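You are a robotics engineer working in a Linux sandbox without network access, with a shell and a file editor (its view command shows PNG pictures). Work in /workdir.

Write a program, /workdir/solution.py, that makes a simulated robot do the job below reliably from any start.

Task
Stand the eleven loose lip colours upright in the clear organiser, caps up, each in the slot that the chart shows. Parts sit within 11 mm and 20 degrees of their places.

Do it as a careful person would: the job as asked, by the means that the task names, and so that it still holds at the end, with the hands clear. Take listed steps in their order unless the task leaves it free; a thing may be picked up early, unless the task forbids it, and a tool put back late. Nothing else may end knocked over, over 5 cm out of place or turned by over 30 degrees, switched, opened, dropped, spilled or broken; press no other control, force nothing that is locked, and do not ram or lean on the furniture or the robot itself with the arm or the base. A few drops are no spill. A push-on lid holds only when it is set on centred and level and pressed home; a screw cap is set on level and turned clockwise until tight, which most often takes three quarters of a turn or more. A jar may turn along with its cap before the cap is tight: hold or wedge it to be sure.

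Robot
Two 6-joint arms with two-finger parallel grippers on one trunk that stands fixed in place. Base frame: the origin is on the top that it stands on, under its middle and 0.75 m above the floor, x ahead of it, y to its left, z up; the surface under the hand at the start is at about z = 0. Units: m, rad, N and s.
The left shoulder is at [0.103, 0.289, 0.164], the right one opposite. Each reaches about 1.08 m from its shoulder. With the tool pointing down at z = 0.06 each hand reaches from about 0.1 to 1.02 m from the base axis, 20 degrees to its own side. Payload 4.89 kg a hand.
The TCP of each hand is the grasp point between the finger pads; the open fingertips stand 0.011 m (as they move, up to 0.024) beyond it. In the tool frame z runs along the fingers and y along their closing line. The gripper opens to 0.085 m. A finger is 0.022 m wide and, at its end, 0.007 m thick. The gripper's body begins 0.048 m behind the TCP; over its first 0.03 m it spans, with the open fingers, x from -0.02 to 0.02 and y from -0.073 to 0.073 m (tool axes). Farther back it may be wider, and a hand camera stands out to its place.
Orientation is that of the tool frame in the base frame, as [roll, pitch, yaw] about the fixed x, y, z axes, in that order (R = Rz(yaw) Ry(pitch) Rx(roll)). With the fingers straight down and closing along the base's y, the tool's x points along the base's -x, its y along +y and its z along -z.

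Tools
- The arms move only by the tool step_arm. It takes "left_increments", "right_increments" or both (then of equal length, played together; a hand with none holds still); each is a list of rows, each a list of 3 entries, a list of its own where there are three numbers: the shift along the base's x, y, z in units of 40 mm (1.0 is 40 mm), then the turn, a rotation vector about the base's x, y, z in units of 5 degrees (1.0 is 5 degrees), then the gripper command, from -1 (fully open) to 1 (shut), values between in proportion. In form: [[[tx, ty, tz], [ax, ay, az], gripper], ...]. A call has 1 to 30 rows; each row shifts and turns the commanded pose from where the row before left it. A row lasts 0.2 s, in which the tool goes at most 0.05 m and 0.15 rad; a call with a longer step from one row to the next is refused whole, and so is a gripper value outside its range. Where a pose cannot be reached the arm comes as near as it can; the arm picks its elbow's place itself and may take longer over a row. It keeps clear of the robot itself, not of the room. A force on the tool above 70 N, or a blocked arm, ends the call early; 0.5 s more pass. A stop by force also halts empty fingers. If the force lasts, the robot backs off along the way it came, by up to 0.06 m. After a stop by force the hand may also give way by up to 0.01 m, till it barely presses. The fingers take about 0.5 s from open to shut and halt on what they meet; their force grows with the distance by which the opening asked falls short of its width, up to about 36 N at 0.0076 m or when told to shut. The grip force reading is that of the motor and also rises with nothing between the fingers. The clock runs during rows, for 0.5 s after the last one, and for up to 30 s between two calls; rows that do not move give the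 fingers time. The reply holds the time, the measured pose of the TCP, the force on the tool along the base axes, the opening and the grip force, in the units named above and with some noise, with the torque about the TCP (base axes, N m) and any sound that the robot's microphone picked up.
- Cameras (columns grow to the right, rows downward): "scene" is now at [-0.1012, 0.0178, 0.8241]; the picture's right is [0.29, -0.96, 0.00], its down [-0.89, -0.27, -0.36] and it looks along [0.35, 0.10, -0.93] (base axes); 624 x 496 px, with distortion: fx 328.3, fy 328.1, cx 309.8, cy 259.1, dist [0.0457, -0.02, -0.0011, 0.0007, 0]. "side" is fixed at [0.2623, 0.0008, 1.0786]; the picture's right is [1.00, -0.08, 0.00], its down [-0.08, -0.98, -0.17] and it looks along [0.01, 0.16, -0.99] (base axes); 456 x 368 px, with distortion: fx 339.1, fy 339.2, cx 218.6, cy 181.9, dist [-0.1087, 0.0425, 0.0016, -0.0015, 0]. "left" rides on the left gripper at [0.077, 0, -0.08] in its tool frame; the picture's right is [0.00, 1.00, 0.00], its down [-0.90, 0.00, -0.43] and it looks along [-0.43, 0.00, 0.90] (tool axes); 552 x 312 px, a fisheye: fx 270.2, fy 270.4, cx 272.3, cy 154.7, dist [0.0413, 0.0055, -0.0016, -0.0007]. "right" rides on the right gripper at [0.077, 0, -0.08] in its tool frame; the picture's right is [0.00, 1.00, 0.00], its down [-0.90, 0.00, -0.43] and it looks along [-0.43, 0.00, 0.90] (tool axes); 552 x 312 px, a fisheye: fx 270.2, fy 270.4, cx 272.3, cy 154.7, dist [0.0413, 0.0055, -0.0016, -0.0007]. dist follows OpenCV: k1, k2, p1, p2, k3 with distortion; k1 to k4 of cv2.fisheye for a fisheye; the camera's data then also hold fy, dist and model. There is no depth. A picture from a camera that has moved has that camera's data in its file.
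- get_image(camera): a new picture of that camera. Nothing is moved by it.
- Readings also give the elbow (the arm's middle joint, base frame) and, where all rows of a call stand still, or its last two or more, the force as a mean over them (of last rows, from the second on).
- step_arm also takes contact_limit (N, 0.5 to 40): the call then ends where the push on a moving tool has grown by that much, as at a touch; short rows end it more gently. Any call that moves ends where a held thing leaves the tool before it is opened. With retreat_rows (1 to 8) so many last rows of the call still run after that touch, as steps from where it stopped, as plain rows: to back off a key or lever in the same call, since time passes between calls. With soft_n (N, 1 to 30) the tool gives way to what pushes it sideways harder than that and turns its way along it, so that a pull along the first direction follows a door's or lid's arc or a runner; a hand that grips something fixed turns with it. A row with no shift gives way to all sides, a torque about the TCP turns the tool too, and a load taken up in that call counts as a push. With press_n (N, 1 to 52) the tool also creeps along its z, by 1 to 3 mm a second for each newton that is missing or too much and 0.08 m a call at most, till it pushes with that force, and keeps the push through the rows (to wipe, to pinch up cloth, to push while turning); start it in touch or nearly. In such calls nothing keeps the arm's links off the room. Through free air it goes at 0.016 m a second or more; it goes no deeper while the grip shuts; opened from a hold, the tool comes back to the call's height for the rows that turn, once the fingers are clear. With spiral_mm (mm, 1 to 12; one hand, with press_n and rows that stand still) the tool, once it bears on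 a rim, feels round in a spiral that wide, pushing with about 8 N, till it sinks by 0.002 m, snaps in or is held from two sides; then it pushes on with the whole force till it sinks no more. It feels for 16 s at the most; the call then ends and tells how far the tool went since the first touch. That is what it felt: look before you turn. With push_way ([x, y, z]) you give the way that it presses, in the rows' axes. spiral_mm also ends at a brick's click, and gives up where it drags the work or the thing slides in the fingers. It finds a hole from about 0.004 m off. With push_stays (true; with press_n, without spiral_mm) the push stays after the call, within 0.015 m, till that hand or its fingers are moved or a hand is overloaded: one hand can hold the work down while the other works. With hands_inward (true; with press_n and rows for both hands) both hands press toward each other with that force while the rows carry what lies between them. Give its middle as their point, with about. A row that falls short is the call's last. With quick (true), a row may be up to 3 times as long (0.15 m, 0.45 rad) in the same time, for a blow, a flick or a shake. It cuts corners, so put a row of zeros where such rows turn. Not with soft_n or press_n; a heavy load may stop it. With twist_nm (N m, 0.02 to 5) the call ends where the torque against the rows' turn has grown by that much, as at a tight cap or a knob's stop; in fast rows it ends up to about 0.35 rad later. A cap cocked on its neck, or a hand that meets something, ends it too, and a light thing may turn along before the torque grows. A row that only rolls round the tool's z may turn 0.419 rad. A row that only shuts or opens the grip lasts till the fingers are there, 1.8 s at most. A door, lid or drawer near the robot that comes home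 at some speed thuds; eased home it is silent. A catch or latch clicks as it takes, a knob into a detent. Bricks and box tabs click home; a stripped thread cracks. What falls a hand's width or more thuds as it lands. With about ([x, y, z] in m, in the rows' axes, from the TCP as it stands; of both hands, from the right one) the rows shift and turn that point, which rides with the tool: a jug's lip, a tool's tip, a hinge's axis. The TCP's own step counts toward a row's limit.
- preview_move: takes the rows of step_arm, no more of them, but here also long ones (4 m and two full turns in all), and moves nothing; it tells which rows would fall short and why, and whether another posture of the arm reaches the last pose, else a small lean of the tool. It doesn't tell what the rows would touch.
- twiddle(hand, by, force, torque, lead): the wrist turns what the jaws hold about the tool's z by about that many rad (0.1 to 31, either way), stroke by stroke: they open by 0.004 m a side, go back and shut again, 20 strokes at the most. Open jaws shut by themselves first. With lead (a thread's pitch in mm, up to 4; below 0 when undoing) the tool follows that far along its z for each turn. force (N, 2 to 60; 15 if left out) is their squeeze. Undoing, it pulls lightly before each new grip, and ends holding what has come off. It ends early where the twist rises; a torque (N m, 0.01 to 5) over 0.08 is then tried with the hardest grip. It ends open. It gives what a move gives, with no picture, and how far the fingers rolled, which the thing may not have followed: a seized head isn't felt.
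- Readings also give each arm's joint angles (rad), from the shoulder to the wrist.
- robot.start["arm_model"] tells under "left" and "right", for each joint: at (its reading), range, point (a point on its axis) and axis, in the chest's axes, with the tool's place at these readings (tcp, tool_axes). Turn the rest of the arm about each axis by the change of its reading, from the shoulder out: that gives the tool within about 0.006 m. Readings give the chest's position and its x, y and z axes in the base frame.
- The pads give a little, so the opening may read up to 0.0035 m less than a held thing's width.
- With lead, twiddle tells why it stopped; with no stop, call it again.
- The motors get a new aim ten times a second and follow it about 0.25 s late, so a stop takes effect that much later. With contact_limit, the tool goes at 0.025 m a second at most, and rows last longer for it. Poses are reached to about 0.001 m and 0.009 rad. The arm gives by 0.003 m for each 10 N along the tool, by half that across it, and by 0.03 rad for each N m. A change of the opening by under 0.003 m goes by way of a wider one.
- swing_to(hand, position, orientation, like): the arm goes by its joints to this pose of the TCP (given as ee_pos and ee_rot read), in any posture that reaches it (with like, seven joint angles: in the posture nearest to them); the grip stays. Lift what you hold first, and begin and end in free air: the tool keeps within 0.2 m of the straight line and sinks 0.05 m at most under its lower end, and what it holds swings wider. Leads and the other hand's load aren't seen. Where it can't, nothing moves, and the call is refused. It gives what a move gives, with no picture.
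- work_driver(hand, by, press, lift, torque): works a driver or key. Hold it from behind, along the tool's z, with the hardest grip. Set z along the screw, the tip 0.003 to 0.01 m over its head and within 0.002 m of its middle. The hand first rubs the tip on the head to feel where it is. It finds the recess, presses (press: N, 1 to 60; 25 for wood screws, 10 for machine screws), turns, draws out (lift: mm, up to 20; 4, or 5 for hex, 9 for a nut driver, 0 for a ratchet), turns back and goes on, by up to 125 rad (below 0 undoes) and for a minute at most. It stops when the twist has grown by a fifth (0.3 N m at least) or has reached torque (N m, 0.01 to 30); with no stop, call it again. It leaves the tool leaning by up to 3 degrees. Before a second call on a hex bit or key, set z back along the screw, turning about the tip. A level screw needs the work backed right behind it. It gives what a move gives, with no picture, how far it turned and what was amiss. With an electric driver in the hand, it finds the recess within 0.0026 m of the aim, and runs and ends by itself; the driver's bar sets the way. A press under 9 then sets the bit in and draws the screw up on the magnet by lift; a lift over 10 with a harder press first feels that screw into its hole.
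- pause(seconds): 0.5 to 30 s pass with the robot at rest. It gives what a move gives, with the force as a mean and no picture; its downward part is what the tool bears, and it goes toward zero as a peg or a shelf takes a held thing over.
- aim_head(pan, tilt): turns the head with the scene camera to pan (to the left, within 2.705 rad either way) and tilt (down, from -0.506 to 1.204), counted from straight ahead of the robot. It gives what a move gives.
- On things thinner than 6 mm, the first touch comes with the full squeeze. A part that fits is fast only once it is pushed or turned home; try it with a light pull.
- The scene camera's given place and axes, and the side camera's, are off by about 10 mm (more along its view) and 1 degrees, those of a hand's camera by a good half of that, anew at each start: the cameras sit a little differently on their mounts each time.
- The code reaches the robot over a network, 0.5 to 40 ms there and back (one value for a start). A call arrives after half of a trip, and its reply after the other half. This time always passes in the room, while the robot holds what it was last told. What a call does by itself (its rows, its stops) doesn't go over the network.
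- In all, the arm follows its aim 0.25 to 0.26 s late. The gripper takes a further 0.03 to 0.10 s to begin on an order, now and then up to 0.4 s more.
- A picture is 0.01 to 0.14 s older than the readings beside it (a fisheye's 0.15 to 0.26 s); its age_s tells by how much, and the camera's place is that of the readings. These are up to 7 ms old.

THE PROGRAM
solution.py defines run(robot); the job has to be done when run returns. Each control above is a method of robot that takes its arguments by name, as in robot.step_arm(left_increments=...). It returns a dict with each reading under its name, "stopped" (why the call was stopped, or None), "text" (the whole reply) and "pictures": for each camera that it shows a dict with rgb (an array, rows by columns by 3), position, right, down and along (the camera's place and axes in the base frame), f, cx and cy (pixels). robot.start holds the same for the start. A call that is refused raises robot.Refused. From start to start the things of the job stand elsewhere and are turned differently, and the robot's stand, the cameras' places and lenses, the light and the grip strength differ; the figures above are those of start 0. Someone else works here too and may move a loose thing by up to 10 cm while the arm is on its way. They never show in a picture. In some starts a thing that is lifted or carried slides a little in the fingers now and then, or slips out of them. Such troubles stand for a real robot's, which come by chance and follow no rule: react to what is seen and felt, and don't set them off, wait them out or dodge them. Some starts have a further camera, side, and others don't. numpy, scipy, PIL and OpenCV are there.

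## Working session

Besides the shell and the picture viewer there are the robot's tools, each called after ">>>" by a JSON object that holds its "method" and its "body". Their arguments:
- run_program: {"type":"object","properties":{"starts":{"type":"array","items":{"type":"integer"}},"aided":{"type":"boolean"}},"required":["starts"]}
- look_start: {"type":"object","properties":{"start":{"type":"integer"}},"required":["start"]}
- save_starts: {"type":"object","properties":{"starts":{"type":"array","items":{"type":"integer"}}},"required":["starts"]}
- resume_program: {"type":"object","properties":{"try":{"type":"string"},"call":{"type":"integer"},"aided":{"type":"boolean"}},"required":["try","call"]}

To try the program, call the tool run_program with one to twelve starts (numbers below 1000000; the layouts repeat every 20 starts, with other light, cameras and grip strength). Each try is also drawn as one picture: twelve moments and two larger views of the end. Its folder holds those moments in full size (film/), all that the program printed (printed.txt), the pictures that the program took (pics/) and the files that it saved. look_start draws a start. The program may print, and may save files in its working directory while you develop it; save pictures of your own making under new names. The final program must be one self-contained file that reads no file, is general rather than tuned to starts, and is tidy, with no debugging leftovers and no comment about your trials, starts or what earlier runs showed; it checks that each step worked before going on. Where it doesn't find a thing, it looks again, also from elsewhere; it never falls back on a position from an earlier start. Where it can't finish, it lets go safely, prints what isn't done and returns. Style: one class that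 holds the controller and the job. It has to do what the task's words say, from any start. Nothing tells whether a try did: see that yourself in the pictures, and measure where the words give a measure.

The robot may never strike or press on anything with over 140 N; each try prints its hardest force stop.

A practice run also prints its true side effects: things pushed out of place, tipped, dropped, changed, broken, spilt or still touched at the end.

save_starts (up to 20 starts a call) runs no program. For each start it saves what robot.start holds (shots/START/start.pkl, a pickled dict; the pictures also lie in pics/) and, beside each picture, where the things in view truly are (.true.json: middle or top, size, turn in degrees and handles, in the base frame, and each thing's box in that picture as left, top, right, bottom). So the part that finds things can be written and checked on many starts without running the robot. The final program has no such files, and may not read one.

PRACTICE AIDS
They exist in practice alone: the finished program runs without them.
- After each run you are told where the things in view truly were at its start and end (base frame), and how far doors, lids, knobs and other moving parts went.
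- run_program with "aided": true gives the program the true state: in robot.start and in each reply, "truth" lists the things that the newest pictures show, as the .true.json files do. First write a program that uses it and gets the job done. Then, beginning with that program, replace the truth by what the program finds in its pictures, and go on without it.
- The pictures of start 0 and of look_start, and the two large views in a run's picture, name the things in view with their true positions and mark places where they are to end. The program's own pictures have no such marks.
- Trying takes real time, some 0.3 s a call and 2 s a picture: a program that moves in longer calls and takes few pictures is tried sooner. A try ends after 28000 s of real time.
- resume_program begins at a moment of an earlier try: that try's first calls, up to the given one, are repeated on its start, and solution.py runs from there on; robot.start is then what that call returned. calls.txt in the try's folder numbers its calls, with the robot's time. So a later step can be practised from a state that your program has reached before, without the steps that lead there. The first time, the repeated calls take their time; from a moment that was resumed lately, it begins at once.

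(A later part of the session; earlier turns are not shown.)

```bash
cd /workdir; sed -n 520,1020p solution.py
```

```text
            origin = np.array([x, np.mean(ys), height])
            points = origin + across[None, :, None] * left + along[:, None, None] * rising
            total = weight = 0
            for view in views:
                pixels = self.project(view, points)
                grey, valid = sample(view.grey, pixels), sample(view.valid, pixels)[..., None]
                smooth = cv2.blur(grey, (7, 1)), cv2.blur(grey, (1, 7))
                ridges = np.dstack([layer - np.maximum(np.roll(layer, 2, axis), np.roll(layer, -2, axis))
                                    for axis, layer in enumerate(smooth)])
                total, weight = total + valid * np.clip(ridges / .05, 0, 1), weight + valid
            scores = cv2.matchTemplate(total / np.maximum(weight, 1), drawing, cv2.TM_CCORR)
            i, j = np.unravel_index(scores.argmax(), scores.shape)
            if scores[i, j] > best[0]:
                found = origin + (j - sideways) * step * left + (i - slack) * step * rising
                best = scores[i, j], np.array([found[0], found[1], yaw, found[2] - height])
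        return best

    @staticmethod
    def line_drawing(level, rising, inside):
        """Lines count for a panel inside its outline, and against it where they run on outside."""
        lines = np.dstack([level, rising]) * np.where(inside, 1, -.5)[..., None]
        return (lines / lines[lines > 0].sum()).astype(np.float32)

    def find_rim(self, views, xs, ys, yaws):
        step, lean = .0015, np.degrees(np.arctan(RIM_RISE))
        column, row = np.meshgrid(np.arange(-73, 74) * step / PITCH[1],
                                  np.arange(-24, 42) * step * np.cos(np.radians(lean)) / PITCH[0])
        drawing = self.line_drawing(*[np.exp(-((k - np.round(k)) / .05) ** 2) for k in (row, column)],
                                    (np.abs(column) < 3.15) & (row > -.15))
        return self.find_panel(views, drawing, 24, step, FRONT_RIM, lean, xs, ys, yaws)

    def find_rim_near(self, view, guess, reach):
        return self.find_rim([view], guess[0] + np.arange(-reach, reach + 1e-6, .008),
                             (guess[1] - reach, guess[1] + reach), guess[2] + np.arange(-4.5, 5, 1.5))[1]

    def rim_points(self, organiser, ahead=0):
        """Points on the walls' tops round the two free rows, each moved `ahead` along its wall."""
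        spots = np.array([.25, .5, .75]) + ahead
        grid = [(i, j + k) for i, j, k in product(range(3), range(6), spots)]
        grid += [(i + k, j) for i, j, k in product(range(2), range(7), spots)]
        return self.on_rim(*np.array(grid).T, organiser)

    def rim_profiles(self, view, organiser, mount, reach):
        """The brightness across the expected walls, in quarter pixels, and how sharply it bends."""
        pixels = self.project(view, self.rim_points(organiser), mount)
        along = unit(self.project(view, self.rim_points(organiser, .01), mount) - pixels)
        normal = along[:, ::-1] * [1, -1]
        patch = (pixels[:, None, None] + np.arange(-reach - 3, reach + 3.01, .25)[:, None, None] * normal[:, None, None]
                 + np.arange(-2, 3)[:, None] * along[:, None, None])
        grey = map_coordinates(view.grey, [patch[..., 1], patch[..., 0]], order=3, mode="nearest").mean(2)
        return pixels, normal, grey, grey[:, 12:-12] - (grey[:, 4:-20] + grey[:, 20:-4]) / 2

    def rim_marks(self, view, organiser, mount, reach):
        """Where the bright walls truly cross the picture near the expected points."""
        pixels, normal, grey, bend = self.rim_profiles(view, organiser, mount, reach)
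        ridge = grey[:, 12:-12] - np.maximum(grey[:, :-24], grey[:, 24:])
        best = np.where(ridge > ridge.max(1, keepdims=True) / 2, bend, -9).argmax(1)
        found = (ridge.max(1) > .025) & (best > 0) & (best < 8 * reach) & (sample(view.valid, pixels[None])[0] > .99)
        return pixels + (best / 4 - reach)[:, None] * normal, normal, found

    def best_columns(self, views, organiser, mount):
        """The grid also fits when it is whole columns off: take the shift that has walls all over."""
        choices = [np.r_[self.on_rim(0, column, organiser)[:2], organiser[2:]] for column in range(1, 6)]
        walls = [np.mean([np.minimum(np.abs(self.rim_profiles(view, choice, mount, 1)[3]).max(1), .04)
                          for view in views]) for choice in choices]
        return max(walls) / .04, choices[np.argmax(walls)]

    def fit_rim(self, views, first):
        """Fit the organiser's pose to the walls seen; the first time also its columns and the camera's mount.
        Gives the share of the marks that agree, the pose and the mount."""
        doubt = .032 if first else .016
        marks = [self.rim_marks(view, self.find_rim_near(view, self.organiser, doubt), self.mount, 4) for view in views]

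        def errors(x):
            points = self.rim_points(np.r_[x[:3], 0])
            return np.concatenate([((self.project(view, points, x[3:]) - pixels) * normal).sum(1)[found]
                                   for view, (pixels, normal, found) in zip(views, marks)]
                                  + [(x[3:] - self.mount) / (.02 if first else 1e-6)])

        x = np.r_[self.organiser[:3], self.mount]
        for loss, reach in (("soft_l1", 4), ("soft_l1", 3), ("cauchy", 2), ("cauchy", 2), ("cauchy", 2)):
            x = least_squares(errors, x, loss=loss, f_scale=.4, x_scale=[1, 1, 500, 1, 1, 1, 5, 5, 5]).x
            if first:
                x[:3] = self.best_columns(views, np.r_[x[:3], 0], x[3:])[1][:3]
            marks = [self.rim_marks(view, np.r_[x[:3], 0], x[3:], reach) for view in views]
        agreeing = (np.abs(errors(x)[:-6]) < .8).sum() / sum(len(found) for _, _, found in marks)
        return agreeing, np.r_[x[:3], 0], x[3:]

    def follow_organiser(self, views):
        """Take note where the organiser has plainly been shifted a little, and tell whether it has."""
        fitted = self.fit_rim(views, first=False)[1]
        shift = np.linalg.norm(self.rim_points(fitted) - self.rim_points(self.organiser), axis=1).max()
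        before, after = [np.mean([self.rim_marks(view, organiser, self.mount, 1)[2] for view in views])
                         for organiser in (self.organiser, fitted)]
        if not (.003 < shift < .016 and after > 1.3 * before + .08):
            return False
        self.organiser = fitted
        for tube in self.tubes:
            if tube.placed:
                tube.foot = self.slot_floor(tube.slot)
        return True

    def spot_organiser(self, views):
        """Find the organiser roughly, and with it how far the camera is from its given place along its view."""
        found = []
        for depth in np.arange(-2, 3) * .018:
            self.mount = np.r_[0, 0, depth, 0, 0, 0]
            found.append((*self.find_rim(views, np.arange(.2, .46, .012), (-.35, .15), np.arange(-12, 13, 3)), depth))
        score, organiser, depth = max(found, key=lambda entry: entry[0])
        if score < .12:
            raise RuntimeError("the organiser was not found")
        self.organiser, self.mount[2] = organiser * [1, 1, 1, 0], depth + organiser[3]

    def measure_organiser(self):
        """Measure the organiser's slots and the camera's mount from close by; gives the picture from above."""
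        for swing in (0, 12, -12):
            above = self.look_at(self.on_rim(1.2, 3), swing, -5, .26)
            if above is None:
                continue
            self.organiser = self.find_rim_near(above, self.organiser, .04) * [1, 1, 1, 0]
            close = [self.look_at(self.on_rim(1.2, 3), yaw + swing, tilt, .21)
                     for yaw, tilt in ((-50, 28), (0, 42), (50, 28))]
            close = [above] + [view for view in close if view]
            agreeing, organiser, mount = self.fit_rim(close, first=True)
            if len(close) > 2 and agreeing > .6 and self.best_columns(close, organiser, mount)[0] > .91:
                self.organiser, self.mount = organiser, mount
                return above
        raise RuntimeError("the organiser's slots could not be measured")

    def find_chart(self, view):
        step = .002
        column, height = np.meshgrid(np.arange(-85, 86) * step / CHART_CELL, np.arange(25, 185) * step)
        inside = (np.abs(column) < 2.5) & np.any([(height > low) & (height < high) for low, high in CHART_ROWS], 0)
        drawing = self.line_drawing(0 * column, np.exp(-((column - np.round(column)) / .04) ** 2), inside)
        x, y = self.organiser[:2]
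        return self.find_panel([view], drawing, -25, step, 0, CHART_LEAN, x + np.arange(.1, .18, .005),
                               (y - .05, y + .35), np.arange(-10, 11, 2))

    def chart_slots(self, view, chart):
        """Give each tube the cell whose drawing is most like it; tells the worst misfit and the slots."""
        x, y, yaw, rise = chart
        rising = heading(yaw) * np.cos(np.radians(CHART_LEAN)) + UP * np.sin(np.radians(CHART_LEAN))
        across, heights = np.meshgrid([-.018, -.015, -.002, 0, .002, .015, .018], CHART_HEIGHTS)
        slots, drawn = list(product(range(2), range(6))), []
        for row, column in slots:
            pixels = self.project(view, [x, y, rise] + (CHART_ROWS[row][0] + heights)[..., None] * rising
                                  + ((2.5 - column) * CHART_CELL + across)[..., None] * heading(yaw + 90))
            tone = sample(view.raw, pixels)
            tone = tone[:, 2:5].mean(1) - np.median(tone[:, [0, 1, 5, 6]], 1)
            drawn.append(tone.reshape(2, -1, 3).mean(1).ravel() + 1 - sample(view.valid, pixels).min())
        weights = np.tile([.5, 1, 1], 2)
        misfits = cdist(weights * ([DRAWINGS[tube.name] for tube in self.tubes] + [[0] * 6]), weights * drawn)
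        tubes, cells = linear_sum_assignment(misfits ** 2)
        return misfits[tubes, cells].max(), [slots[cell] for cell in cells]

    def read_chart(self):
        for ahead, left, tilt in ((0, .16, 52), (0, .1, 54), (-.02, .22, 54), (-.03, .14, 46)):
            if not self.travel(np.r_[self.organiser[:2] + [ahead, left], .33, 0, tilt]):
                continue
            view = self.look()
            found = self.find_chart(view)[1]
            charts = [found + np.r_[cells * CHART_CELL * heading(found[2] + 90), 0] for cells in (0, 1, -1)]
            (misfit, slots), chart = min(((self.chart_slots(view, chart), chart) for chart in charts),
                                         key=lambda entry: entry[0][0])
            if misfit < .28:
                self.chart = chart
                for tube, slot in zip(self.tubes, slots):
                    tube.slot = slot
                return
        raise RuntimeError("the chart could not be read")

    # ------------------------------------------------------------------ finding tubes

    def probe(self, view, tube, feet, axes):
        """For places of a tube: a function that reads the picture at points along, across and on top of it,
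        how far the tube points at the camera, and the camera's distance."""
        sight = self.eye(view)[0] - feet - axes * tube.length / 2
        facing = (unit(sight) * axes).sum(1)
        toward = unit(unit(sight) - axes * facing[:, None])
        frames = np.stack([axes, np.cross(axes, toward), toward], 1)

        def read(along, across, height):
            local = np.stack(np.broadcast_arrays(along, across, height), -1)
            points = feet[:, None] + local.reshape(len(local), -1, 3) @ frames
            pixels, shape = self.project(view, points), (len(feet),) + local.shape[1:-1]
            valid = sample(view.valid, pixels) * ~self.is_behind_walls(points)
            return sample(view.tone, pixels).reshape(shape + (3,)), valid.reshape(shape)

        return read, facing, np.linalg.norm(sight, axis=1)

    def match(self, view, tube, feet, axes, gap):
        """How well a tube at each of these places explains a picture, and how much that picture counts.
        Its bands must have their tones and edges, and the steps between them must be there."""
        read, facing, distance = self.probe(view, tube, feet, axes)
        logs = total = seen = 0
        for low, high, width, *wanted in tube.bands:
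            count, inner = int(np.clip((high - low) / (4 * gap), 2, 9)), min(gap, .3 * width)
            across = np.array([-1, -1, 0, 1, 1]) * width / 2 + np.array([-1, 1, 0, -1, 1]) * inner
            tone, valid = read(low + (high - low) * (np.arange(count)[None, :, None] + .5) / count, across,
                               np.sqrt(np.maximum(width ** 2 / 4 - across ** 2, 0)))
            valid = valid[..., 1:4].min(2)
            edges = np.sqrt(contrast(tone[:, :, [0, 4]] - tone[:, :, [1, 3]]).prod(2))
            like = likeness(tone[:, :, 1:4].mean(2), np.array(wanted), view.slack)
            score = (like * (.25 + .75 * edges) * valid).sum(1)
            weight = np.minimum(3 * valid.mean(1), 1) * np.sqrt(high - low)
            logs, total = logs + weight * np.log(score / (valid.sum(1) + 1e-6) + .02), total + weight
            seen = seen + valid.mean(1) * (high - low) / (tube.bands[:, 1] - tube.bands[:, 0]).sum()
        sideways = np.sqrt(np.maximum(1 - facing ** 2, 0))
        joints = np.r_[tube.bands[:, 0], tube.bands[-1, 1]][:, None, None]
        radii = np.r_[tube.bands[:, 2], tube.bands[-1, 2]][:, None, None] / 2
        outline = np.ones((len(feet),) + radii.shape)
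        outline[facing < 0, 0] = outline[facing > 0, -1] = -1
        tone, valid = read(joints + (gap / np.maximum(sideways, .3))[:, None, None, None] * [[-1], [1]],
                           radii * [-.45, 0, .45], radii * [.85, .95, .85] * outline)
        steps = np.diff(np.pad(tube.bands[:, 3:], ((1, 1), (0, 0))), axis=0) * [.3, 1, 1]
        found = np.diff(tone.mean(3), axis=2)[:, :, 0] * [.3, 1, 1]
        there = np.maximum((found * steps).sum(2) / ((steps ** 2).sum(1) + 1e-6), 0)
        weights = np.maximum(contrast(steps / [.3, 1, 1]) ** 2, np.r_[.15, np.zeros(len(steps) - 2), .15])
        ends = np.where(valid.min((2, 3)) > .99, 1.5 * there / (there + .5), .5) @ weights / weights.sum()
        return (np.exp(logs / (total + 1e-9)) * (.5 + .5 * np.minimum(ends, 1)),
                np.clip((seen - .45) / .45, 0, 1) * np.clip((sideways - .15) / .35, 0, 1) * (.2 / distance) ** 2)

    def rate(self, views, tube, feet, axes, gap=.001):
        """How well a tube at each of these places explains the pictures, and how much they show of it."""
        scores, weights = np.array([self.match(view, tube, feet, axes, gap) for view in views]).transpose(1, 0, 2)
        return (scores * weights).sum(0) / np.maximum(weights.sum(0), .3), weights.sum(0)

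    def refine(self, views, tube, foot, axis, shifts, swings=(), steps=(.002, .001, .0005, .00025)):
        """Climb to the best match by shifting the tube, and swinging its ends, along the directions given."""
        moves = np.array(list(product((0, -1, 1), repeat=len(shifts) + len(swings))), float)
< truncated lines 231-251 >
        """How plainly a line crosses the tube where the seam under its cap should be."""
        read = self.probe(view, tube, sighting.foot[None], sighting.axis[None])[0]
        across = tube.radius * np.linspace(-.6, .6, 7)
        along = tube.seam + np.arange(-.004, .0041, .0005)[None, :, None]
        grey = read(along, across, np.sqrt(tube.radius ** 2 - across ** 2))[0][0, :, :, 0].mean(1)
        return np.abs(grey[3:-3] - (grey[:-6] + grey[6:]) / 2).max()

    def on_open_desk(self, points):
        """Whether points are on the part of the desk where loose tubes can be."""
        ahead, left = (points[:, :2] - self.organiser[:2]).T
        from_base = np.hypot(points[:, 0] - self.base[0], np.abs(points[:, 1]) - self.base[1])
        return ((ahead > -.38) & (ahead < .14) & (np.abs(left - .02) < .4) & (from_base > .11)
                & ((ahead < 0) | (np.abs(left) > 3 * PITCH[1])))

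    @staticmethod
    def is_on_desk(tube):
        return min(tube.foot[2], abs(tube.axis[2])) < 1e-6

    def sightings(self, views, tube):
        """The places, lying or standing, where the pictures may show a tube; the best comes first."""
        rough = [] if tube.foot is None else [(tube.foot, tube.axis)]
        low, high, _, *key = tube.bands[tube.key_band]
        for view in views:
            like = np.max([likeness(view.tone, key * np.array([1, rich, rich]), 1) for rich in (1, 1.4)], 0)
            like = cv2.GaussianBlur((like * view.valid).astype(np.float32), (0, 0), 2.5)
            turns, along = np.array(list(product(range(0, 360, 6), np.arange(low + .002, high, .005)))).T
            peaks = np.argwhere((like == cv2.dilate(like, np.ones((15, 15)))) & (like > .15))
            if not len(peaks):
                continue
            origin, rays = self.eye(view)[0], self.rays(view, peaks[np.argsort(-like[tuple(peaks.T)]), ::-1])
            rays = rays[rays[:, 2] < -.3]
            drops = -rays / rays[:, 2:]
            for drop in drops[self.on_open_desk(origin + drops * (origin[2] - .02))][:12]:
                lying = origin + drop * (origin[2] - tube.radius) - along[:, None] * heading(turns)
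                standing = (origin + drop * (origin[2] - np.arange(low, high + .004, .003)[:, None])) * [1, 1, 0]
                for feet, axes in ((lying, heading(turns)), (standing, np.tile(UP, (len(standing), 1)))):
                    best = self.rate([view], tube, feet, axes, .0025)[0].argmax()
                    rough.append((feet[best], axes[best]))
        found = []
        if rough:
            feet, axes = np.array(rough).transpose(1, 0, 2)
            scores = self.rate(views, tube, feet, axes, .0025)[0] * self.on_open_desk(feet + axes * tube.length / 2)
            while len(found) < 8 and scores.max() > .06:
                foot, axis = feet[scores.argmax()], axes[scores.argmax()]
                found.append(self.refine_on_desk(views, tube, foot, axis, steps=(.002, .001)))
                for foot, axis in ((foot, axis), (found[-1].foot, found[-1].axis)):
                    scores[(np.linalg.norm(feet - foot, axis=1) < .015) & (axes @ axis > .96)] = 0
        return sorted(found, key=lambda sighting: -sighting.score)

    def unobstructed(self, view):
        """The picture without the fingers and the organiser."""
        view = copy(view)
        self.mask_fingers(view)
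        balls = [self.organiser_balls()] + [self.balls_of(tube) for tube in self.tubes if tube.placed]
        self.hide(view, np.vstack(balls)[:, :3])
        return view

    @staticmethod
    def overlap(tube, place, other, other_place):
        """Whether two tubes would mostly fill the same space."""
        lines = [where.foot + np.linspace(which.radius, which.length - which.radius, 20)[:, None] * where.axis
                 for which, where in ((tube, place), (other, other_place))]
        apart = cdist(*lines)
        return min(np.median(apart.min(0)), np.median(apart.min(1))) < .6 * (tube.radius + other.radius)

    def follow(self, views, tube):
        """Take note where a tube on the desk has plainly shifted a little; tells whether it is still about."""
        score, shown = self.rate(views, tube, tube.foot[None], tube.axis[None])
        if shown[0] < .4 or not self.is_on_desk(tube):
            return True
        seen = self.refine_on_desk(views, tube, tube.foot, tube.axis, steps=(.002, .001))
        if seen.score > max(.35, 1.5 * score[0]):
            tube.foot, tube.axis = seen.foot, seen.axis
        return seen.score > .25

    def identify(self, views, least, doubted=None):
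        """Find the missing tubes in these pictures, one in doubt, and those that have moved a short way."""
        views = [self.unobstructed(view) for view in views]
        loose = [tube for tube in self.tubes if not tube.placed]
        sought = [tube for tube in loose if tube.foot is None or tube is doubted or not self.follow(views, tube)]
        known = [tube for tube in loose if not any(tube is other for other in sought)]
        places, best = [], {}
        for row, tube in enumerate(sought):
            was = None if tube.foot is None or tube is doubted else tube.foot + tube.length / 2 * tube.axis
            for seen in self.sightings(views, tube):
                far_off = was is not None and np.linalg.norm(seen.middle - was) > .12
                ruled_out = any(np.linalg.norm(seen.middle - middle) < .015 for middle in tube.ruled_out)
                taken = any(self.overlap(tube, seen, other, other) for other in known)
                if taken or far_off or seen.score < least + .2 * ruled_out:
                    continue
                column = next((k for k, place in enumerate(places) if self.overlap(tube, seen, *place)), len(places))
                if column == len(places):
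                    places.append((tube, seen))
                best.setdefault((row, column), seen)
        scores = np.zeros((len(sought), len(places)))
        for cell, seen in best.items():
            scores[cell] = seen.score
        if doubted:
            doubted.foot = None
        for cell in zip(*linear_sum_assignment(-scores)):
            if cell in best:
                sought[cell[0]].foot, sought[cell[0]].axis = best[cell].foot, best[cell].axis

    def missing(self):
        return [tube for tube in self.tubes if tube.foot is None and tube.failures < MOST_FAILURES]

    def confirm_faint(self, views):
        """Take faint sightings of missing tubes only where they hold from close by."""
        faint = self.missing()
        if faint:
            self.identify(views, .15)
        for tube in faint:
            if tube.foot is not None:
                self.identify(self.close_views(tube) or views, .3, doubted=tube)

    def search(self, views=()):
        """Look over the desk and the organiser, likeliest places first, until no tube is missing."""
        views, lost = list(views), [tube.last_seen * [1, 1, 0] for tube in self.missing() if tube.last_seen is not None]
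        spots = sorted((np.r_[self.organiser[:2] + spot, 0] for spot in SEARCH_SPOTS),
                       key=lambda spot: np.linalg.norm(spot - self.tool()[0]))
        if self.is_near_organiser([self.tool()[0]], .08) and self.tool()[0][2] < .17:
            self.slide(((.17 - self.tool()[0][2]) * UP, CAREFUL))
        self.headroom, review_due = HIGH_HEADROOM, bool(lost)
        try:
            for spot in lost + spots:
                if self.missing() and review_due and self.is_near_organiser([spot], .04):
                    review_due = not self.attempt(self.review)
                view = self.missing() and (self.look_at(spot, 0, -15, .27) or self.look_at(spot, 0, -35, .3))
                if view:
                    views.append(view)
                    self.identify(views, .3)
            self.confirm_faint(views)
            if self.missing():
                self.attempt(self.review, None, .28)
            if self.missing():
                self.identify(views, .22)
            for tube in self.missing():
                tube.ruled_out = []
        finally:
            self.headroom = LOW_HEADROOM

    # ------------------------------------------------------------------ looking over the organiser

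    def unhidden(self, views, tube, point):
        """The pictures without the placed tubes that stand between the camera and a point."""
        views = [copy(view) for view in views]
        for view in views:
            view.valid = view.valid.copy()
            for other in self.tubes:
                if other.placed and other is not tube:
                    own, theirs = np.linalg.norm(([point, other.foot] - view.origin)[:, :2], axis=1)
                    if theirs < own:
                        self.hide(view, self.balls_of(other)[:, :3])
        return views

    def refine_freely(self, views, tube, foot, axis):
        """The best match near a place. Its score is marked down where the pictures show little of it."""
        side = unit(np.cross(axis, [.6, .5, .62]))
        sides = [side, np.cross(axis, side)]
        seen = self.refine(self.unhidden(views, tube, foot + axis * tube.length / 2), tube, foot, axis,
                           [axis] + sides, sides, steps=(.002, .001))
        seen.score *= seen.shown / (seen.shown + .4)
        return seen

    @staticmethod
    def lowest_point(tube, feet, axes):
        rise = axes[..., 2]
        return feet[..., 2] + np.minimum(rise * tube.length, 0) - tube.radius * np.sqrt(np.maximum(1 - rise ** 2, 0))

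    def can_rest(self, tube, feet, axes, slack):
        """Whether a tube could be at these places: borne by something, and not inside anything."""
        balls = np.vstack([self.organiser_balls()] + [self.balls_of(other) for other in self.tubes
                                                      if other is not tube and other.foot is not None])
        spine = feet[:, None] + axes[:, None] * np.linspace(tube.radius, tube.length - tube.radius, 12)[:, None]
        apart, nearest = cKDTree(balls[:, :3]).query(spine)
        touching = (apart - balls[nearest, 3]).min(1) < tube.radius + slack
        low = self.lowest_point(tube, feet, axes)
        return ((apart.min(1) > tube.radius - slack) & (low > -slack) & (touching | (low < SLOT_FLOORS[1] + slack))
                & (self.rim_grid(spine)[0].max(1) < 5))

    def colour_volume(self, views, band, grid):
        """How well the pictures, taken together, show the tone of a band at each point of a grid."""
        total, count = np.log(.1), 1
        for view in views:
            like = cv2.GaussianBlur(likeness(view.tone, band[3:], view.slack).astype(np.float32), (0, 0), 2.5)
            pixels = self.project(view, grid.reshape(len(grid), -1, 3))
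            valid = sample(view.valid, pixels)
            total, count = total + valid * np.log(sample(like, pixels) + .05), count + valid
        return (total / count).reshape(grid.shape[:3])

    def places_by_colour(self, views, tube):
        """Places round the organiser, pointing any way, at which a tube's bands would have their tones."""
        step, corner = .003, np.r_[self.organiser[:2] + [-.1, -.17], 0]
        grid = corner + step * np.moveaxis(np.mgrid[:76, :114, :40], 0, -1)
        volumes = [self.colour_volume(views, band, grid) for band in tube.bands]
        key = volumes[tube.key_band]
        peaks = key == maximum_filter(key, 3)
        peaks = grid[peaks][np.argsort(-key[peaks])[:600]]
        balls = self.obstacles(but=tube)
        peaks = peaks[(cdist(peaks, balls[:, :3]) > balls[:, 3]).all(1)][:120]
        rise = np.linspace(1, -1, 500)[:, None]
        axes = heading(137.508 * np.arange(500)) * np.sqrt(1 - rise ** 2) + rise * UP
        along = np.arange(tube.bands[tube.key_band, 0] + .003, tube.bands[tube.key_band, 1], .006)
        feet = (peaks[:, None, None] - along[:, None, None] * axes).reshape(-1, 3)
        axes = np.resize(axes, feet.shape)
        scores = -9. * (self.lowest_point(tube, feet, axes) < -.005)
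        for volume, (low, high, *_) in zip(volumes, tube.bands):
            spine = feet[:, None] + axes[:, None] * np.linspace(low + .002, high - .002, 6)[:, None]
            shown = map_coordinates(volume, ((spine - corner) / step).T, order=0, cval=-2)
            scores += np.sqrt(high - low) * shown.mean(0)
        best = np.argsort(-scores)[:15000]
        best = best[self.can_rest(tube, feet[best], axes[best], .005)][:3000]
        return feet[best], axes[best]

    def sightings_round_organiser(self, views, tube):
        """The places in, on or beside the organiser where the pictures may show a tube; the best comes first."""
        feet, axes = self.places_by_colour(views, tube)
        rough = [] if tube.foot is None else [(tube.foot, tube.axis)]
        scores = self.rate(views, tube, feet, axes, .0025)[0] if len(feet) else np.zeros(1)
        while len(rough) < 8 and scores.max() > .03:
            foot, axis = feet[scores.argmax()], axes[scores.argmax()]
            rough.append((foot, axis))
            scores[(np.linalg.norm(feet - foot, axis=1) < .015) & (axes @ axis > .94)] = 0
        filled = [other.slot for other in self.tubes if other.placed and other is not tube]
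        floors = np.array([self.slot_floor(slot) for slot in product(range(2), range(6)) if slot not in filled])
        scores = self.rate(views, tube, floors, 0 * floors + UP, .0025)[0]
        rough += [(foot, UP) for foot in [self.slot_floor(tube.slot), *floors[np.argsort(-scores)[:2]]]]
        found = [self.refine_freely(views, tube, *place) for place in rough]
        return sorted((seen for seen in found if self.can_rest(tube, seen.foot[None], seen.axis[None], .004)[0]),
                      key=lambda seen: -seen.score)

    def refine_upright(self, views, tube):
        return self.refine(views, tube, self.slot_floor(tube.slot), UP, LEVEL, steps=(.002, .001))

    def check_standing(self, views, tube):
        """A tube no longer counts as placed where the pictures plainly show it leaning, or its slot empty."""
        floor = self.slot_floor(tube.slot)
        views = self.unhidden(views, tube, floor)
        upright = self.refine_upright(views, tube)
        axes = np.vstack([unit(UP + slope * heading(np.arange(0, 360, 20))) for slope in (.25, .4, .58)])
        feet = floor + .012 * (UP - axes)
        best = self.rate(views, tube, feet, axes, .002)[0].argmax()
        leaning = self.refine(views, tube, feet[best], axes[best], LEVEL, LEVEL, steps=(.002, .001))
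        if leaning.score > max(.36, 1.3 * upright.score) and leaning.shown > .7 and leaning.axis[2] < UPRIGHT:
            tube.foot, tube.axis, tube.placed, tube.last_seen = leaning.foot, leaning.axis, False, floor
        elif upright.score < .15 and upright.shown > 1.5:
            tube.foot, tube.placed, tube.last_seen = None, False, floor

    def settle(self, views, tube, seen):
        """Take a sighting as a tube's place, resting on the desk or a slot's floor if it is close to that.
```

```bash
cd /workdir; sed -n 1020,1541p solution.py
```

```text
        """Take a sighting as a tube's place, resting on the desk or a slot's floor if it is close to that.
        Its upper end is taken for the cap."""
        cap_up = seen.axis[2] > 0
        foot, axis = (seen.foot, seen.axis) if cap_up else (seen.foot + tube.length * seen.axis, -seen.axis)
        row, column = np.floor(self.rim_grid(foot + .012 * axis)).astype(int)
        inside = 0 <= row < 2 and 0 <= column < 6
        over_floor = self.lowest_point(tube, foot, axis) - (SLOT_FLOORS[row] if inside else 0)
        if over_floor < .005:
            foot = foot - over_floor * UP
            if not inside and not .1 < axis[2] < .98:
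                place = (foot, axis) if axis[2] > .5 else (seen.foot, unit(seen.axis * [1, 1, 0]))
                seen = self.refine_on_desk(self.unhidden(views, tube, seen.middle), tube, *place)
                foot, axis = seen.foot, seen.axis
        tube.placed = bool(cap_up and (row, column) == tube.slot and over_floor < .008 and axis[2] > UPRIGHT)
        tube.foot, tube.axis = (self.slot_floor(tube.slot), UP) if tube.placed else (foot, axis)
        tube.last_seen = None if tube.placed else seen.middle

    def review(self, doubted=None, least=.36):
        """Look the organiser over from all sides: whether it has shifted, whether its tubes still stand, and
        where in it or round it the missing ones, the stranded ones and one in doubt are."""
        views = [self.look_at(self.on_rim(1.2, 3), *angle, CLUTTER_SLACK) for angle in REVIEW_ANGLES]
        views = [view for view in views if view]
        if len(views) < 3:
            raise RuntimeError("the organiser cannot be looked over")
        self.follow_organiser(views)
        for tube in self.tubes:
            if tube.placed:
                self.check_standing(views, tube)
        for tube in self.tubes:
            if tube.foot is None or tube is doubted or not (tube.placed or self.is_on_desk(tube)):
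                needed = least if tube.foot is None else min(.22 + .05 * tube.failures, least)
                found = [seen for seen in self.sightings_round_organiser(views, tube) if seen.score > needed]
                if found:
                    self.settle(views, tube, max(found, key=lambda seen: seen.score * (1 + .15 * seen.axis[2])))
                else:
                    tube.foot = None

    def close_views(self, tube):
        """One picture from above for a lying tube; two from different sides for a standing one."""
        middle, views, sides = tube.foot + tube.axis * tube.length / 2, [], []
        if tube.axis[2] > .5:
            angles = [(yaw, tilt) for tilt in (45, 15) for yaw in (-40, 40, 0, 80, -80, 115, -125)]
        else:
            angles = [tuple(grip.pose[3:]) for grip in self.cap_grips(tube)[:1] + self.body_grips(tube)[:6]]
            angles += [(0, -20), (-60, -40), (0, -45), (-120, 0)]
        for yaw, tilt in dict.fromkeys(angles):
            view = self.look_at(middle, yaw, tilt, .19) if all(abs(yaw - side) > 35 for side in sides) else None
            if view:
                views, sides = views + [view], sides + [yaw]
                if len(views) > (tube.axis[2] > .5):
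                    break
        return views

    def inspect(self, tube):
        """Measure a tube from close by, following it if it has moved. Tells whether it is sure which end is
        the cap, as it is not for one that has fallen in or by the organiser."""
        beside = self.is_near_organiser(self.balls_of(tube)[:, :3], .08 if tube.axis[2] > .5 else .02)
        if beside and tube.last_seen is not None:
            self.review(tube)
            if tube.foot is None:
                raise RuntimeError(f"the {tube.name} is not where it was")
            return False
        for _ in range(3):
            middle, standing = tube.foot + tube.axis * tube.length / 2, tube.axis[2] > .5
            views = self.close_views(tube)
            if not views:
                raise RuntimeError(f"the {tube.name} cannot be seen from close by")
            self.identify(views, .3, doubted=tube)
            if tube.foot is None:
                tube.ruled_out.append(middle)
                tube.last_seen = middle
                raise RuntimeError(f"the {tube.name} is not where it was")
            seen = self.refine_on_desk(views, tube, tube.foot, tube.axis)
            if seen.axis[2] < .5:
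                turned = self.refine_on_desk(views, tube, seen.foot + tube.length * seen.axis, -seen.axis)
                if turned.score > .7 * seen.score:
                    seen = max(seen, turned, key=lambda place: self.seam_strength(views[0], tube, place))
            tube.foot, tube.axis = seen.foot, seen.axis
            if np.linalg.norm(seen.middle - middle) < .025 and (seen.axis[2] > .5) == standing:
                return True
        raise RuntimeError(f"the {tube.name} does not keep still")

    # ------------------------------------------------------------------ gripping

    @staticmethod
    def cap_hold(tube):
        """A tube in the tool frame, at 45 degrees, with the pads' corners just below its top and past its axis."""
        axis, forward = unit(np.array([-1., 0, -1])), unit(np.array([-1., 0, 1]))
        foot = PAD_CORNER - min(.007, tube.radius - .001) * forward - (tube.length - .008) * axis
        return SimpleNamespace(tube=tube, foot=foot, axis=axis)

    def body_hold(self, tube, share, tilt, way):
        """A lying tube in the tool frame, held at a share of its length with the fingertips just off the desk,
        or just past its axis where it lies on something else."""
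        ahead, _, up = tool_axes(0, tilt)
        depth = tube.radius - .0014 if self.is_on_desk(tube) else .0045
        foot = [PAD_HALF * np.sign(tilt), 0, PAD_TIP] + depth * up - share * tube.length * way * ahead
        return SimpleNamespace(tube=tube, foot=foot, axis=way * ahead)

    @staticmethod
    def pose_for(hold, foot, axis, yaw):
        """The pose at this yaw in which a held tube lies along the axis given."""
        tilt = np.degrees(np.arctan2(-hold.axis[0], -hold.axis[2]) - np.arctan2(axis @ heading(yaw), axis[2]))
        tilt, length = (tilt + 180) % 360 - 180, hold.tube.length
        return np.r_[foot + length * axis - tool_axes(yaw, tilt) @ (hold.foot + length * hold.axis), yaw, tilt]

    def lying_pose(self, hold, foot, axis):
        yaw = bearing(-np.sign(hold.axis[0]) * axis)
        return max((self.pose_for(hold, foot, axis, yaw + turn) for turn in (0, -360)),
                   key=lambda pose: self.reach(pose[None])[0])

    def best_grips(self, tube, poses, costs):
        """The grips for which the hand has room, the roomiest and cheapest first. The fingers open so far
        that they halve the gap to the next thing."""
        balls = self.obstacles(but=tube)
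        retreats = -.035 * tool_axes(poses[:, 3], poses[:, 4])[:, :, 2]
        if abs(tube.axis[2]) < .5:
            retreats[:] = .026 * UP
        room = np.min([self.room(poses + share * np.pad(retreats, ((0, 0), (0, 2))), 2 * tube.radius, balls)
                       for share in (0, .5, 1)], 0)
        order = np.argsort(costs + 3 * np.exp((.005 - room.clip(0)) / .0025))
        return [SimpleNamespace(pose=poses[k], retreat=retreats[k],
                                opening=2 * tube.radius + np.clip(room[k], GRIP_PLAY / 2, GRIP_PLAY))
                for k in order if room[k] > (.0035 if self.is_on_desk(tube) else .0015)]

    @staticmethod
    def points_left(axis):
        """Whether a lying tube points so that the arm can stand it up by its cap."""
        return 30 < bearing(axis) < 125

    def cap_grips(self, tube):
        hold = self.cap_hold(tube)
        if tube.axis[2] > .5:
            yaws = np.arange(-195, 120, 15) + bearing(tube.axis) % 15
            yaws = yaws[np.abs(heading(yaws + 90) @ tube.axis) < .08]
            poses = np.array([self.pose_for(hold, tube.foot, tube.axis, yaw) for yaw in yaws])
            return self.best_grips(tube, poses, np.abs(yaws + 20) / 100 + np.exp(-self.reach(poses).clip(0) / .02))
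        if not self.points_left(tube.axis):
            return []
        return self.best_grips(tube, self.lying_pose(hold, tube.foot, tube.axis)[None], 0)

    def body_grips(self, tube):
        styles = list(product((.5, .35, .65, .2, .8, .08, .92, -.02, 1.02), (0, -20, 20, -40, 40, -54), (-1, 1)))
        poses = np.array([self.lying_pose(self.body_hold(tube, *style), tube.foot, tube.axis) for style in styles])
        costs = [3 * abs(share - .5) + (tilt / 45) ** 2 for share, tilt, _ in styles]
        return self.best_grips(tube, poses,
                               costs + np.abs(poses[:, 3] + 40) / 200 + np.exp(-self.reach(poses).clip(0) / .01))

    def any_grips(self, tube):
        """The grips that will do to take a tube from where it is and lay it down."""
        caps = self.cap_grips(tube)[:4] if tube.axis[2] > .5 else []
        return caps if tube.placed else caps + self.body_grips(tube)

    def take(self, tube, grips):
        """Take a tube with the first of these grips that the arm can get to; tells whether there was one."""
        for grip in grips[:8]:
            if self.travel(shifted(grip.pose, grip.retreat), then=[grip.pose]):
                break
        else:
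            return False
        self.set_opening(grip.opening)
        target = grip.pose[:3]
        if not self.feel(target + .25 * grip.retreat, .005):
            self.feel(target, .003)
        if np.linalg.norm(target - self.tool()[0]) < .003:
            self.set_opening(0)
            if self.has(tube):
                place, axes = self.tool()
                self.held = SimpleNamespace(tube=tube, foot=(tube.foot - place) @ axes * [1, 0, 1],
                                            axis=unit(tube.axis @ axes * [1, 0, 1]))
                tube.placed, tube.last_seen = False, None
                if not self.is_on_desk(tube):
                    self.slide((.04 * UP, .004))
                return True
            self.set_opening(grip.opening)
        self.slide((grip.retreat, CAREFUL))
        raise RuntimeError(f"the fingers did not get hold of the {tube.name}")

    def held_place(self):
        """The foot and the axis of the held tube in the base frame."""
        place, axes = self.tool()
        return place + axes @ self.held.foot, axes @ self.held.axis

    def let_go(self, play, retreat):
        tube, self.held = self.held.tube, None
        self.set_opening(2 * tube.radius + play)
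        self.slide((.5 * retreat, .005), (.5 * retreat, CAREFUL))

    def lay_down(self):
        """Lay the held tube on a free part of the desk other than where it lay; if possible so that its cap
        can be taken, even if it comes to rest a little askew."""
        tube, balls = self.held.tube, self.obstacles()
        middles, turns = zip(*[(np.r_[self.organiser[:2] + spot, tube.radius], turn)
                               for spot, turn in product(STAGES, STAGE_TURNS)])
        axes, opening = heading(turns), 2 * tube.radius + GRIP_PLAY

        def poses(hold, askew=0):
            return [self.lying_pose(hold, middle - tube.length / 2 * axis, axis)
                    for middle, axis in zip(middles, heading(np.add(turns, askew)))]

        lying = poses(self.held)
        here = self.room(lying, opening, balls, self.held)
        then = np.min([self.room(poses(self.cap_hold(tube), askew), opening, balls) for askew in (-7, 0, 7)], 0)
        then = np.where([self.points_left(axis) for axis in axes], then, -2)
        again = np.linalg.norm(middles - tube.foot - tube.length / 2 * tube.axis, axis=1) < .012
        order = np.argsort(.02 * again - np.minimum(here, .02) - np.minimum(then, .01), kind="stable")
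        for k in [k for k in order if here[k] > .004][:8]:
            if self.travel(shifted(lying[k], .03 * UP), then=[lying[k]]):
                break
        else:
            raise RuntimeError(f"there is no place to lay the {tube.name} down")
        if not self.feel(lying[k][:3] + .004 * UP, .004):
            self.slide((-.007 * UP, FEELING), contact_limit=TOUCH_FORCE)
        tube.foot, tube.axis = middles[k] - tube.length / 2 * axes[k], axes[k]
        self.let_go(GRIP_PLAY, .03 * UP)

    def gap(self, tube, balls, shift=0):
        """How far a tube, shifted, is from the nearest of some balls."""
        own = self.balls_of(tube)
        return (cdist(own[:, :3] + shift, balls[:, :3]) - own[:, 3:] - balls[:, 3]).min()

    def roll_clear(self, tube):
        """Roll a lying tube by its body under the shut fingertips, away from what is next to it and the chart."""
        balls, side = self.obstacles(but=tube), np.cross(UP, tube.axis)
        from_chart = self.chart[0] - (tube.foot + tube.length / 2 * tube.axis)[0]
        way = max((side, -side), key=lambda way: min(self.gap(tube, balls, .016 * way), .03)
                  + min(from_chart - .016 * way[0], .075))
        self.set_opening(0)
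        for stroke, tilt, share in product((.016, .011, .007, .004), (0, 12, 22), (.55, .75, .35, .15)):
            for yaw, lean in ((bearing(-way), tilt), (bearing(way), -tilt)):
                yaw = (yaw + 220) % 360 - 220
                down = tool_axes(yaw, lean)[:, 2]
                along = unit(way - down * (way @ down))
                touch = tube.foot + share * (tube.seam - .007) * tube.axis - tube.radius * down
                start = np.r_[touch + (PAD_HALF - .002 - stroke) * along - PAD_TIP * down, yaw, lean]
                path = [shifted(start, shift) for shift in (-.02 * down, 0, stroke * (way + along))]
                if self.room(path, 0, balls).min() > .0015 and self.travel(path[0], then=path[1:]):
                    if self.feel(start[:3] + .006 * down, FEELING):
                        self.slide((stroke * (way + along), .002), press_n=TOUCH_FORCE + 1)
                        tube.foot = tube.foot + stroke * way
                    self.slide((-.025 * down, .005))
                    return
        raise RuntimeError(f"the fingers have no room at the {tube.name}")

    def grips_without(self, tube, others):
        """How many grips a tube would have with some others out of the way."""
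        tubes, self.tubes = self.tubes, [kept for kept in self.tubes if not any(kept is other for other in others)]
        grips, self.tubes = self.any_grips(tube), tubes
        return len(grips)

    def make_room(self, tube):
        """Lay aside the neighbour that is most in the way, or else roll the tube away from its neighbours.
        Neighbours are taken out of their slots only where that frees a stranded tube."""
        stranded = not self.is_on_desk(tube)
        near = [other for other in self.tubes if other is not tube and other.foot is not None
                and self.gap(tube, self.balls_of(other)) < (.02 if stranded else .012) and self.any_grips(other)]
        if not (stranded and tube.failures < 3 and self.grips_without(tube, near)):
            near = [other for other in near if not other.placed]
        if near:
            other = max(near, key=lambda other: (min(self.grips_without(tube, [other]), 4), not other.placed,
                                                 -self.gap(tube, self.balls_of(other))))
            if not other.placed:
                self.inspect(other)
            if self.take(other, self.any_grips(other)):
                return self.lay_down()
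        if abs(tube.axis[2]) > 1e-6:
            raise RuntimeError(f"the fingers have no room at the {tube.name}")
        self.roll_clear(tube)

    # ------------------------------------------------------------------ filling the slots

    def seats(self, hold):
        return np.array([self.pose_for(hold, self.slot_floor(hold.tube.slot), UP, yaw) for yaw in SEAT_YAWS])

    def seat_room(self, seats, tube, balls):
        """The room that the hand has at each seat, on its way down to it and as it lets go and backs off."""
        back = -tool_axes(seats[:, 3], seats[:, 4])[:, :, 2]
        shifts = [0 * back] + [way * length for way in (back, 0 * back + UP) for length in (.012, .03)]
        poses = np.vstack([seats + np.pad(shift, ((0, 0), (0, 2))) for shift in shifts])
        return self.room(poses, 2 * tube.radius + RELEASE_PLAY, balls).reshape(len(shifts), -1).min(0)

    def measure_seats(self):
        """For each tube and each yaw of the hand: the room at its seat beside each other tube, and with none."""
        filled = [self.tube_balls(self.slot_floor(tube.slot), UP, tube.radius, tube.length) for tube in self.tubes]
        for tube in self.tubes:
            seats = self.seats(self.cap_hold(tube))
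            tube.seat_rooms = np.array([self.seat_room(seats, tube, balls) for balls in filled + [self.fixed_balls()]])
            tube.seat_rooms[-1, self.reach(seats) < .025] = -.01

    @staticmethod
    def room_among(tube, others):
        """The most room that the hand can have at a tube's seat while the tubes with these numbers are placed."""
        return tube.seat_rooms[[*others, -1]].min(0).max()

    def open_seat(self, tube):
        """Where its neighbours leave the hand no room at a tube's seat, lay one aside; tells whether it did."""
        placed = {k for k, other in enumerate(self.tubes) if other.placed}
        if self.room_among(tube, placed) > 0:
            return False
        for k in sorted(placed, key=lambda k: -self.room_among(tube, placed - {k}))[:3]:
            other = self.tubes[k]
            if other.failures < 3 and self.take(other, self.any_grips(other)):
                other.failures += 1
                self.lay_down()
                return True
        raise RuntimeError(f"the slot of the {tube.name} is closed in")

    def next_tube(self):
        """The first in the order that leaves the fingers most room between the slots, and in which few tubes
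        have to be carried past or over others. One that keeps giving trouble waits, unless its slot would get
        closed in."""
        placed = frozenset(k for k, tube in enumerate(self.tubes) if tube.placed)
        waiting = {k for k, tube in enumerate(self.tubes) if not tube.placed and tube.failures < MOST_FAILURES}
        in_the_way = np.zeros((len(self.tubes),) * 2)
        for (k, tube), (i, other) in product(enumerate(self.tubes), repeat=2):
            if tube.foot is not None and other.foot is not None and i != k:
                standing = other.axis[2] > .5
                in_the_way[k, i] = (.1 + .2 * standing) * (other.foot[1] > tube.foot[1] - .15 * standing)

        def cost(k, done):
            room = self.room_among(self.tubes[k], done)
            row, column = self.tubes[k].slot
            behind = any(self.tubes[i].slot == (row - 1, column) for i in done)
            passed = in_the_way[k, list(waiting - done)].sum()
            return np.exp(-room / .002) + 3 * (room <= 0) + .3 * behind + passed + least(done | {k})

        @lru_cache(maxsize=None)
        def least(done):
            return min((cost(k, done) for k in waiting - done), default=0)

        def rank(k):
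            tube = self.tubes[k]
            urgent = tube.foot is None or not self.is_on_desk(tube)
            return cost(k, placed) + tube.stuck * (tube.failures - 1) - urgent * (tube.failures < 3) * 9

        first = min(waiting, key=rank, default=None)
        return None if first is None else self.tubes[first]

    def entries(self):
        """Ways into the held tube's slot, best first: a pose in the open, one over the slot, and the seat."""
        tube, balls = self.held.tube, self.obstacles()
        seats = self.seats(self.held)
        room = self.seat_room(seats, tube, balls)
        rise = self.on_rim(tube.slot[0] + 1, 0)[2] + .005 - SLOT_FLOORS[tube.slot[0]]
        cost = np.exp(-room.clip(-.01) / .003) + .3 * np.exp(-self.reach(seats).clip(0) / .02)
        shifts = np.vstack([.04 * heading([180, 135, -135, 90, -90]), np.arange(1, 8)[:, None] * .015 * UP])
        for k in [k for k in np.argsort(cost + np.abs(SEAT_YAWS + 20) / 2000) if room[k] > -.001][:8]:
            over = shifted(seats[k], rise * UP)
            for shift in shifts:
                way = self.subdivide([shifted(over, shift), over], .004, 4)
                gaps = self.room(way, 2 * tube.radius, balls, self.held)
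                if gaps[0] > .008 and gaps.min() > min(gaps[-1], .004) - .001:
                    yield way[0], over, seats[k], room[k]
                    break

    def tcp_for(self, foot):
        """Where the TCP has to go for the held tube's foot to be at a point."""
        return self.tool()[0] + foot - self.held_place()[0]

    def lower_into_slot(self):
        """Feel the held tube down to its slot's floor; where it meets a wall, try a little to the side."""
        slot = self.held.tube.slot
        floor, front, back = self.slot_floor(slot), self.on_rim(slot[0], 0)[2], self.on_rim(slot[0] + 1, 0)[2]
        aim, sideways = floor * [1, 1, 0], iter((1, -2, 3, -4, 2, 0, 0))
        allowed = max(.0004, (SLOT_WIDTH / 2 - self.held.tube.radius) / 5)
        for _ in range(7):
            for _ in range(4):
                if np.linalg.norm((self.held_place()[0] - aim)[:2]) < allowed:
                    break
                self.slide((aim + (back + .004) * UP - self.held_place()[0], CAREFUL))
            for height, step in ((back - .003, .002), (front - .003, .002), (floor[2] + .003, .003), (-.006, FEELING)):
                if self.feel(self.tcp_for(aim + height * UP), step):
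                    break
            height = self.held_place()[0][2]
            if height < front - .006:
                return
            self.slide(((back + .004 - height) * UP, .005))
            if front + .002 < height < back - .002:
                aim = aim + .0012 * next(sideways) * heading(self.organiser[2] + 90)
            else:
                aim = aim + .0012 * np.sign(front + back - 2 * height) * heading(self.organiser[2])
        raise RuntimeError(f"the {self.held.tube.name} does not go into its slot")

    def go_to_slot(self):
        """Bring the held tube to its slot and look at both; gives the pose over the slot and the room there."""
        for _ in range(3):
            for gate, over, seat, room in self.entries():
                if self.travel(gate, then=[over, seat]):
                    break
            else:
                break
            view = self.look(slack=CLUTTER_SLACK)
            self.check_hold(view)
            if not self.follow_organiser([view]):
                return over, room
        raise RuntimeError(f"there is no way to the slot of the {self.held.tube.name}")

    def insert(self):
        tube = self.held.tube
        over, room = self.go_to_slot()
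        self.move([over], CAREFUL)
        self.lower_into_slot()
        tube.foot, tube.axis, tube.placed = self.slot_floor(tube.slot), UP, True
        self.let_go(RELEASE_PLAY + 2 * np.clip(room - .002, 0, .004), -.05 * self.tool()[1][:, 2])
        self.check_slot(self.look(slack=CLUTTER_SLACK), tube)

    def check_hold(self, view):
        """A tube that has slid in the fingers has to be taken anew, unless it has given trouble before."""
        tube, (foot, axis) = self.held.tube, self.held_place()
        slides = np.arange(-14, 15)[:, None] * .001
        scores = self.rate([view], tube, foot - slides * axis, 0 * slides + axis)[0]
        if scores.max() > 1.12 * scores[np.abs(slides[:, 0]) < .0035].max():
            self.held.foot = self.held.foot - slides[scores.argmax()] * self.held.axis
            if tube.failures < 2:
                raise RuntimeError(f"the {tube.name} has slid in the fingers")

    def check_slot(self, view, tube):
        """Look more closely at a tube that is not seen standing where it was let go."""
        seen = self.refine_upright(self.unhidden([view], tube, tube.foot), tube)
        if seen.shown > .25 and seen.score < .15:
            self.review()

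    # ------------------------------------------------------------------ the job

    def clear_the_view(self):
        """Draw both hands back from the desk and swing the right arm round behind the robot."""
        for hand in ("right", "left"):
            path = [np.array([.36, self.pose(hand)[1], .4, 0, 0])]
            if hand == "right":
                path += list(np.array([[.36, -.42, .36, 0, 0], [.27, -.68, .33, -30, 0], [.06, -.75, .3, -60, 0],
                                       [-.15, -.71, .3, -90, 0], [-.38, -.7, .3, -90, 0]]))
            self.move(path, hand=hand)

    def take_stock(self, back):
        """Find the organiser, read the chart and find the loose tubes, from nearer or farther back."""
        views, self.organiser, self.headroom = [], None, HIGH_HEADROOM
        for y in (.17, -.03, -.23):
            self.move([np.array([.28 + back, y, .23 + 2 * back, 0, -12])])
            views.append(self.look())
        self.spot_organiser(views)
        views.append(self.measure_organiser())
        self.read_chart()
        for spot, tilt, distance in ((SEARCH_SPOTS[3], -5, .3), (SEARCH_SPOTS[1], -15, .27)):
            views += filter(None, [self.look_at(np.r_[self.organiser[:2] + spot, 0], 0, tilt, distance)])
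        self.identify(views, .25)
        self.confirm_faint(views)
        self.measure_seats()
        self.search(views)

    def is_slot_blocked(self, tube):
        shaft = self.tube_balls(self.slot_floor(tube.slot), UP, tube.radius - .001, .15)
        return any(self.gap(other, shaft) < 0 for other in self.tubes
                   if other is not tube and other.foot is not None and not other.placed)

    def put_away(self, tube):
        """Take a tube by its cap and stand it in its slot, after whatever it needs to lie ready for that.
        It goes no further where a tube has been taken out of the organiser, as that changes the order."""
        if tube.foot is None:
            self.search()
        for _ in range(8):
            if tube.foot is None:
                raise RuntimeError(f"the {tube.name} was not found")
            self.opening["left"] = 2 * tube.radius + GRIP_PLAY
            ready = not tube.placed and self.inspect(tube)
            if tube.placed or ready and self.open_seat(tube):
                return
            if ready and self.is_slot_blocked(tube):
                raise RuntimeError(f"the slot of the {tube.name} is blocked")
            if ready and self.take(tube, self.cap_grips(tube)):
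                return self.insert()
            if not self.take(tube, self.body_grips(tube) if ready else self.any_grips(tube)):
                self.make_room(tube)
                continue
            self.lay_down()
            if not ready:
                return
        raise RuntimeError(f"the {tube.name} cannot be got ready")

    def attempt(self, step, *arguments):
        """Try a step, and tell whether it worked."""
        try:
            step(*arguments)
        except (RuntimeError, ValueError, self.robot.Refused) as trouble:
            print("Trouble:", trouble)
            return False
        return True

    def set_down_anywhere(self):
        """Lower the held tube until it meets the desk left of the organiser, and let go."""
        self.slide((max(.2 - self.tool()[0][2], 0) * UP, CAREFUL))
        self.slide((np.r_[self.organiser[:2] + STAGES[-1], self.tool()[0][2]] - self.tool()[0], BRISK))
        self.feel(self.tool()[0] * [1, 1, 0], .005)
        tube = self.held.tube
        tube.foot, tube.last_seen = None, self.held_place()[0]
        self.let_go(GRIP_PLAY, .04 * UP)

    def free_the_hand(self):
        for step in (self.lay_down, self.lay_down, self.set_down_anywhere):
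            if self.held:
                self.attempt(step)

    def withdraw(self):
        if self.organiser is None or not self.travel(np.r_[self.organiser[:2] + [-.05, .1], .3, 0, 0]):
            self.slide((max(.25 - self.tool()[0][2], 0) * UP, CAREFUL))

    def run(self):
        self.attempt(self.clear_the_view)
        if any(self.attempt(self.take_stock, back) for back in (0, .03, .06)):
            for _ in range(3):
                while tube := self.next_tube():
                    tube.stuck = not self.attempt(self.put_away, tube)
                    tube.failures += tube.stuck
                    self.free_the_hand()
                if self.attempt(self.review) and not self.next_tube():
                    break
        self.attempt(self.withdraw)
        left_over = ", ".join(tube.name for tube in self.tubes if not tube.placed)
        print(f"Not standing in their slots: {left_over}." if left_over else "All eleven stand in their slots.")


def run(robot):
    LipColourJob(robot).run()
```

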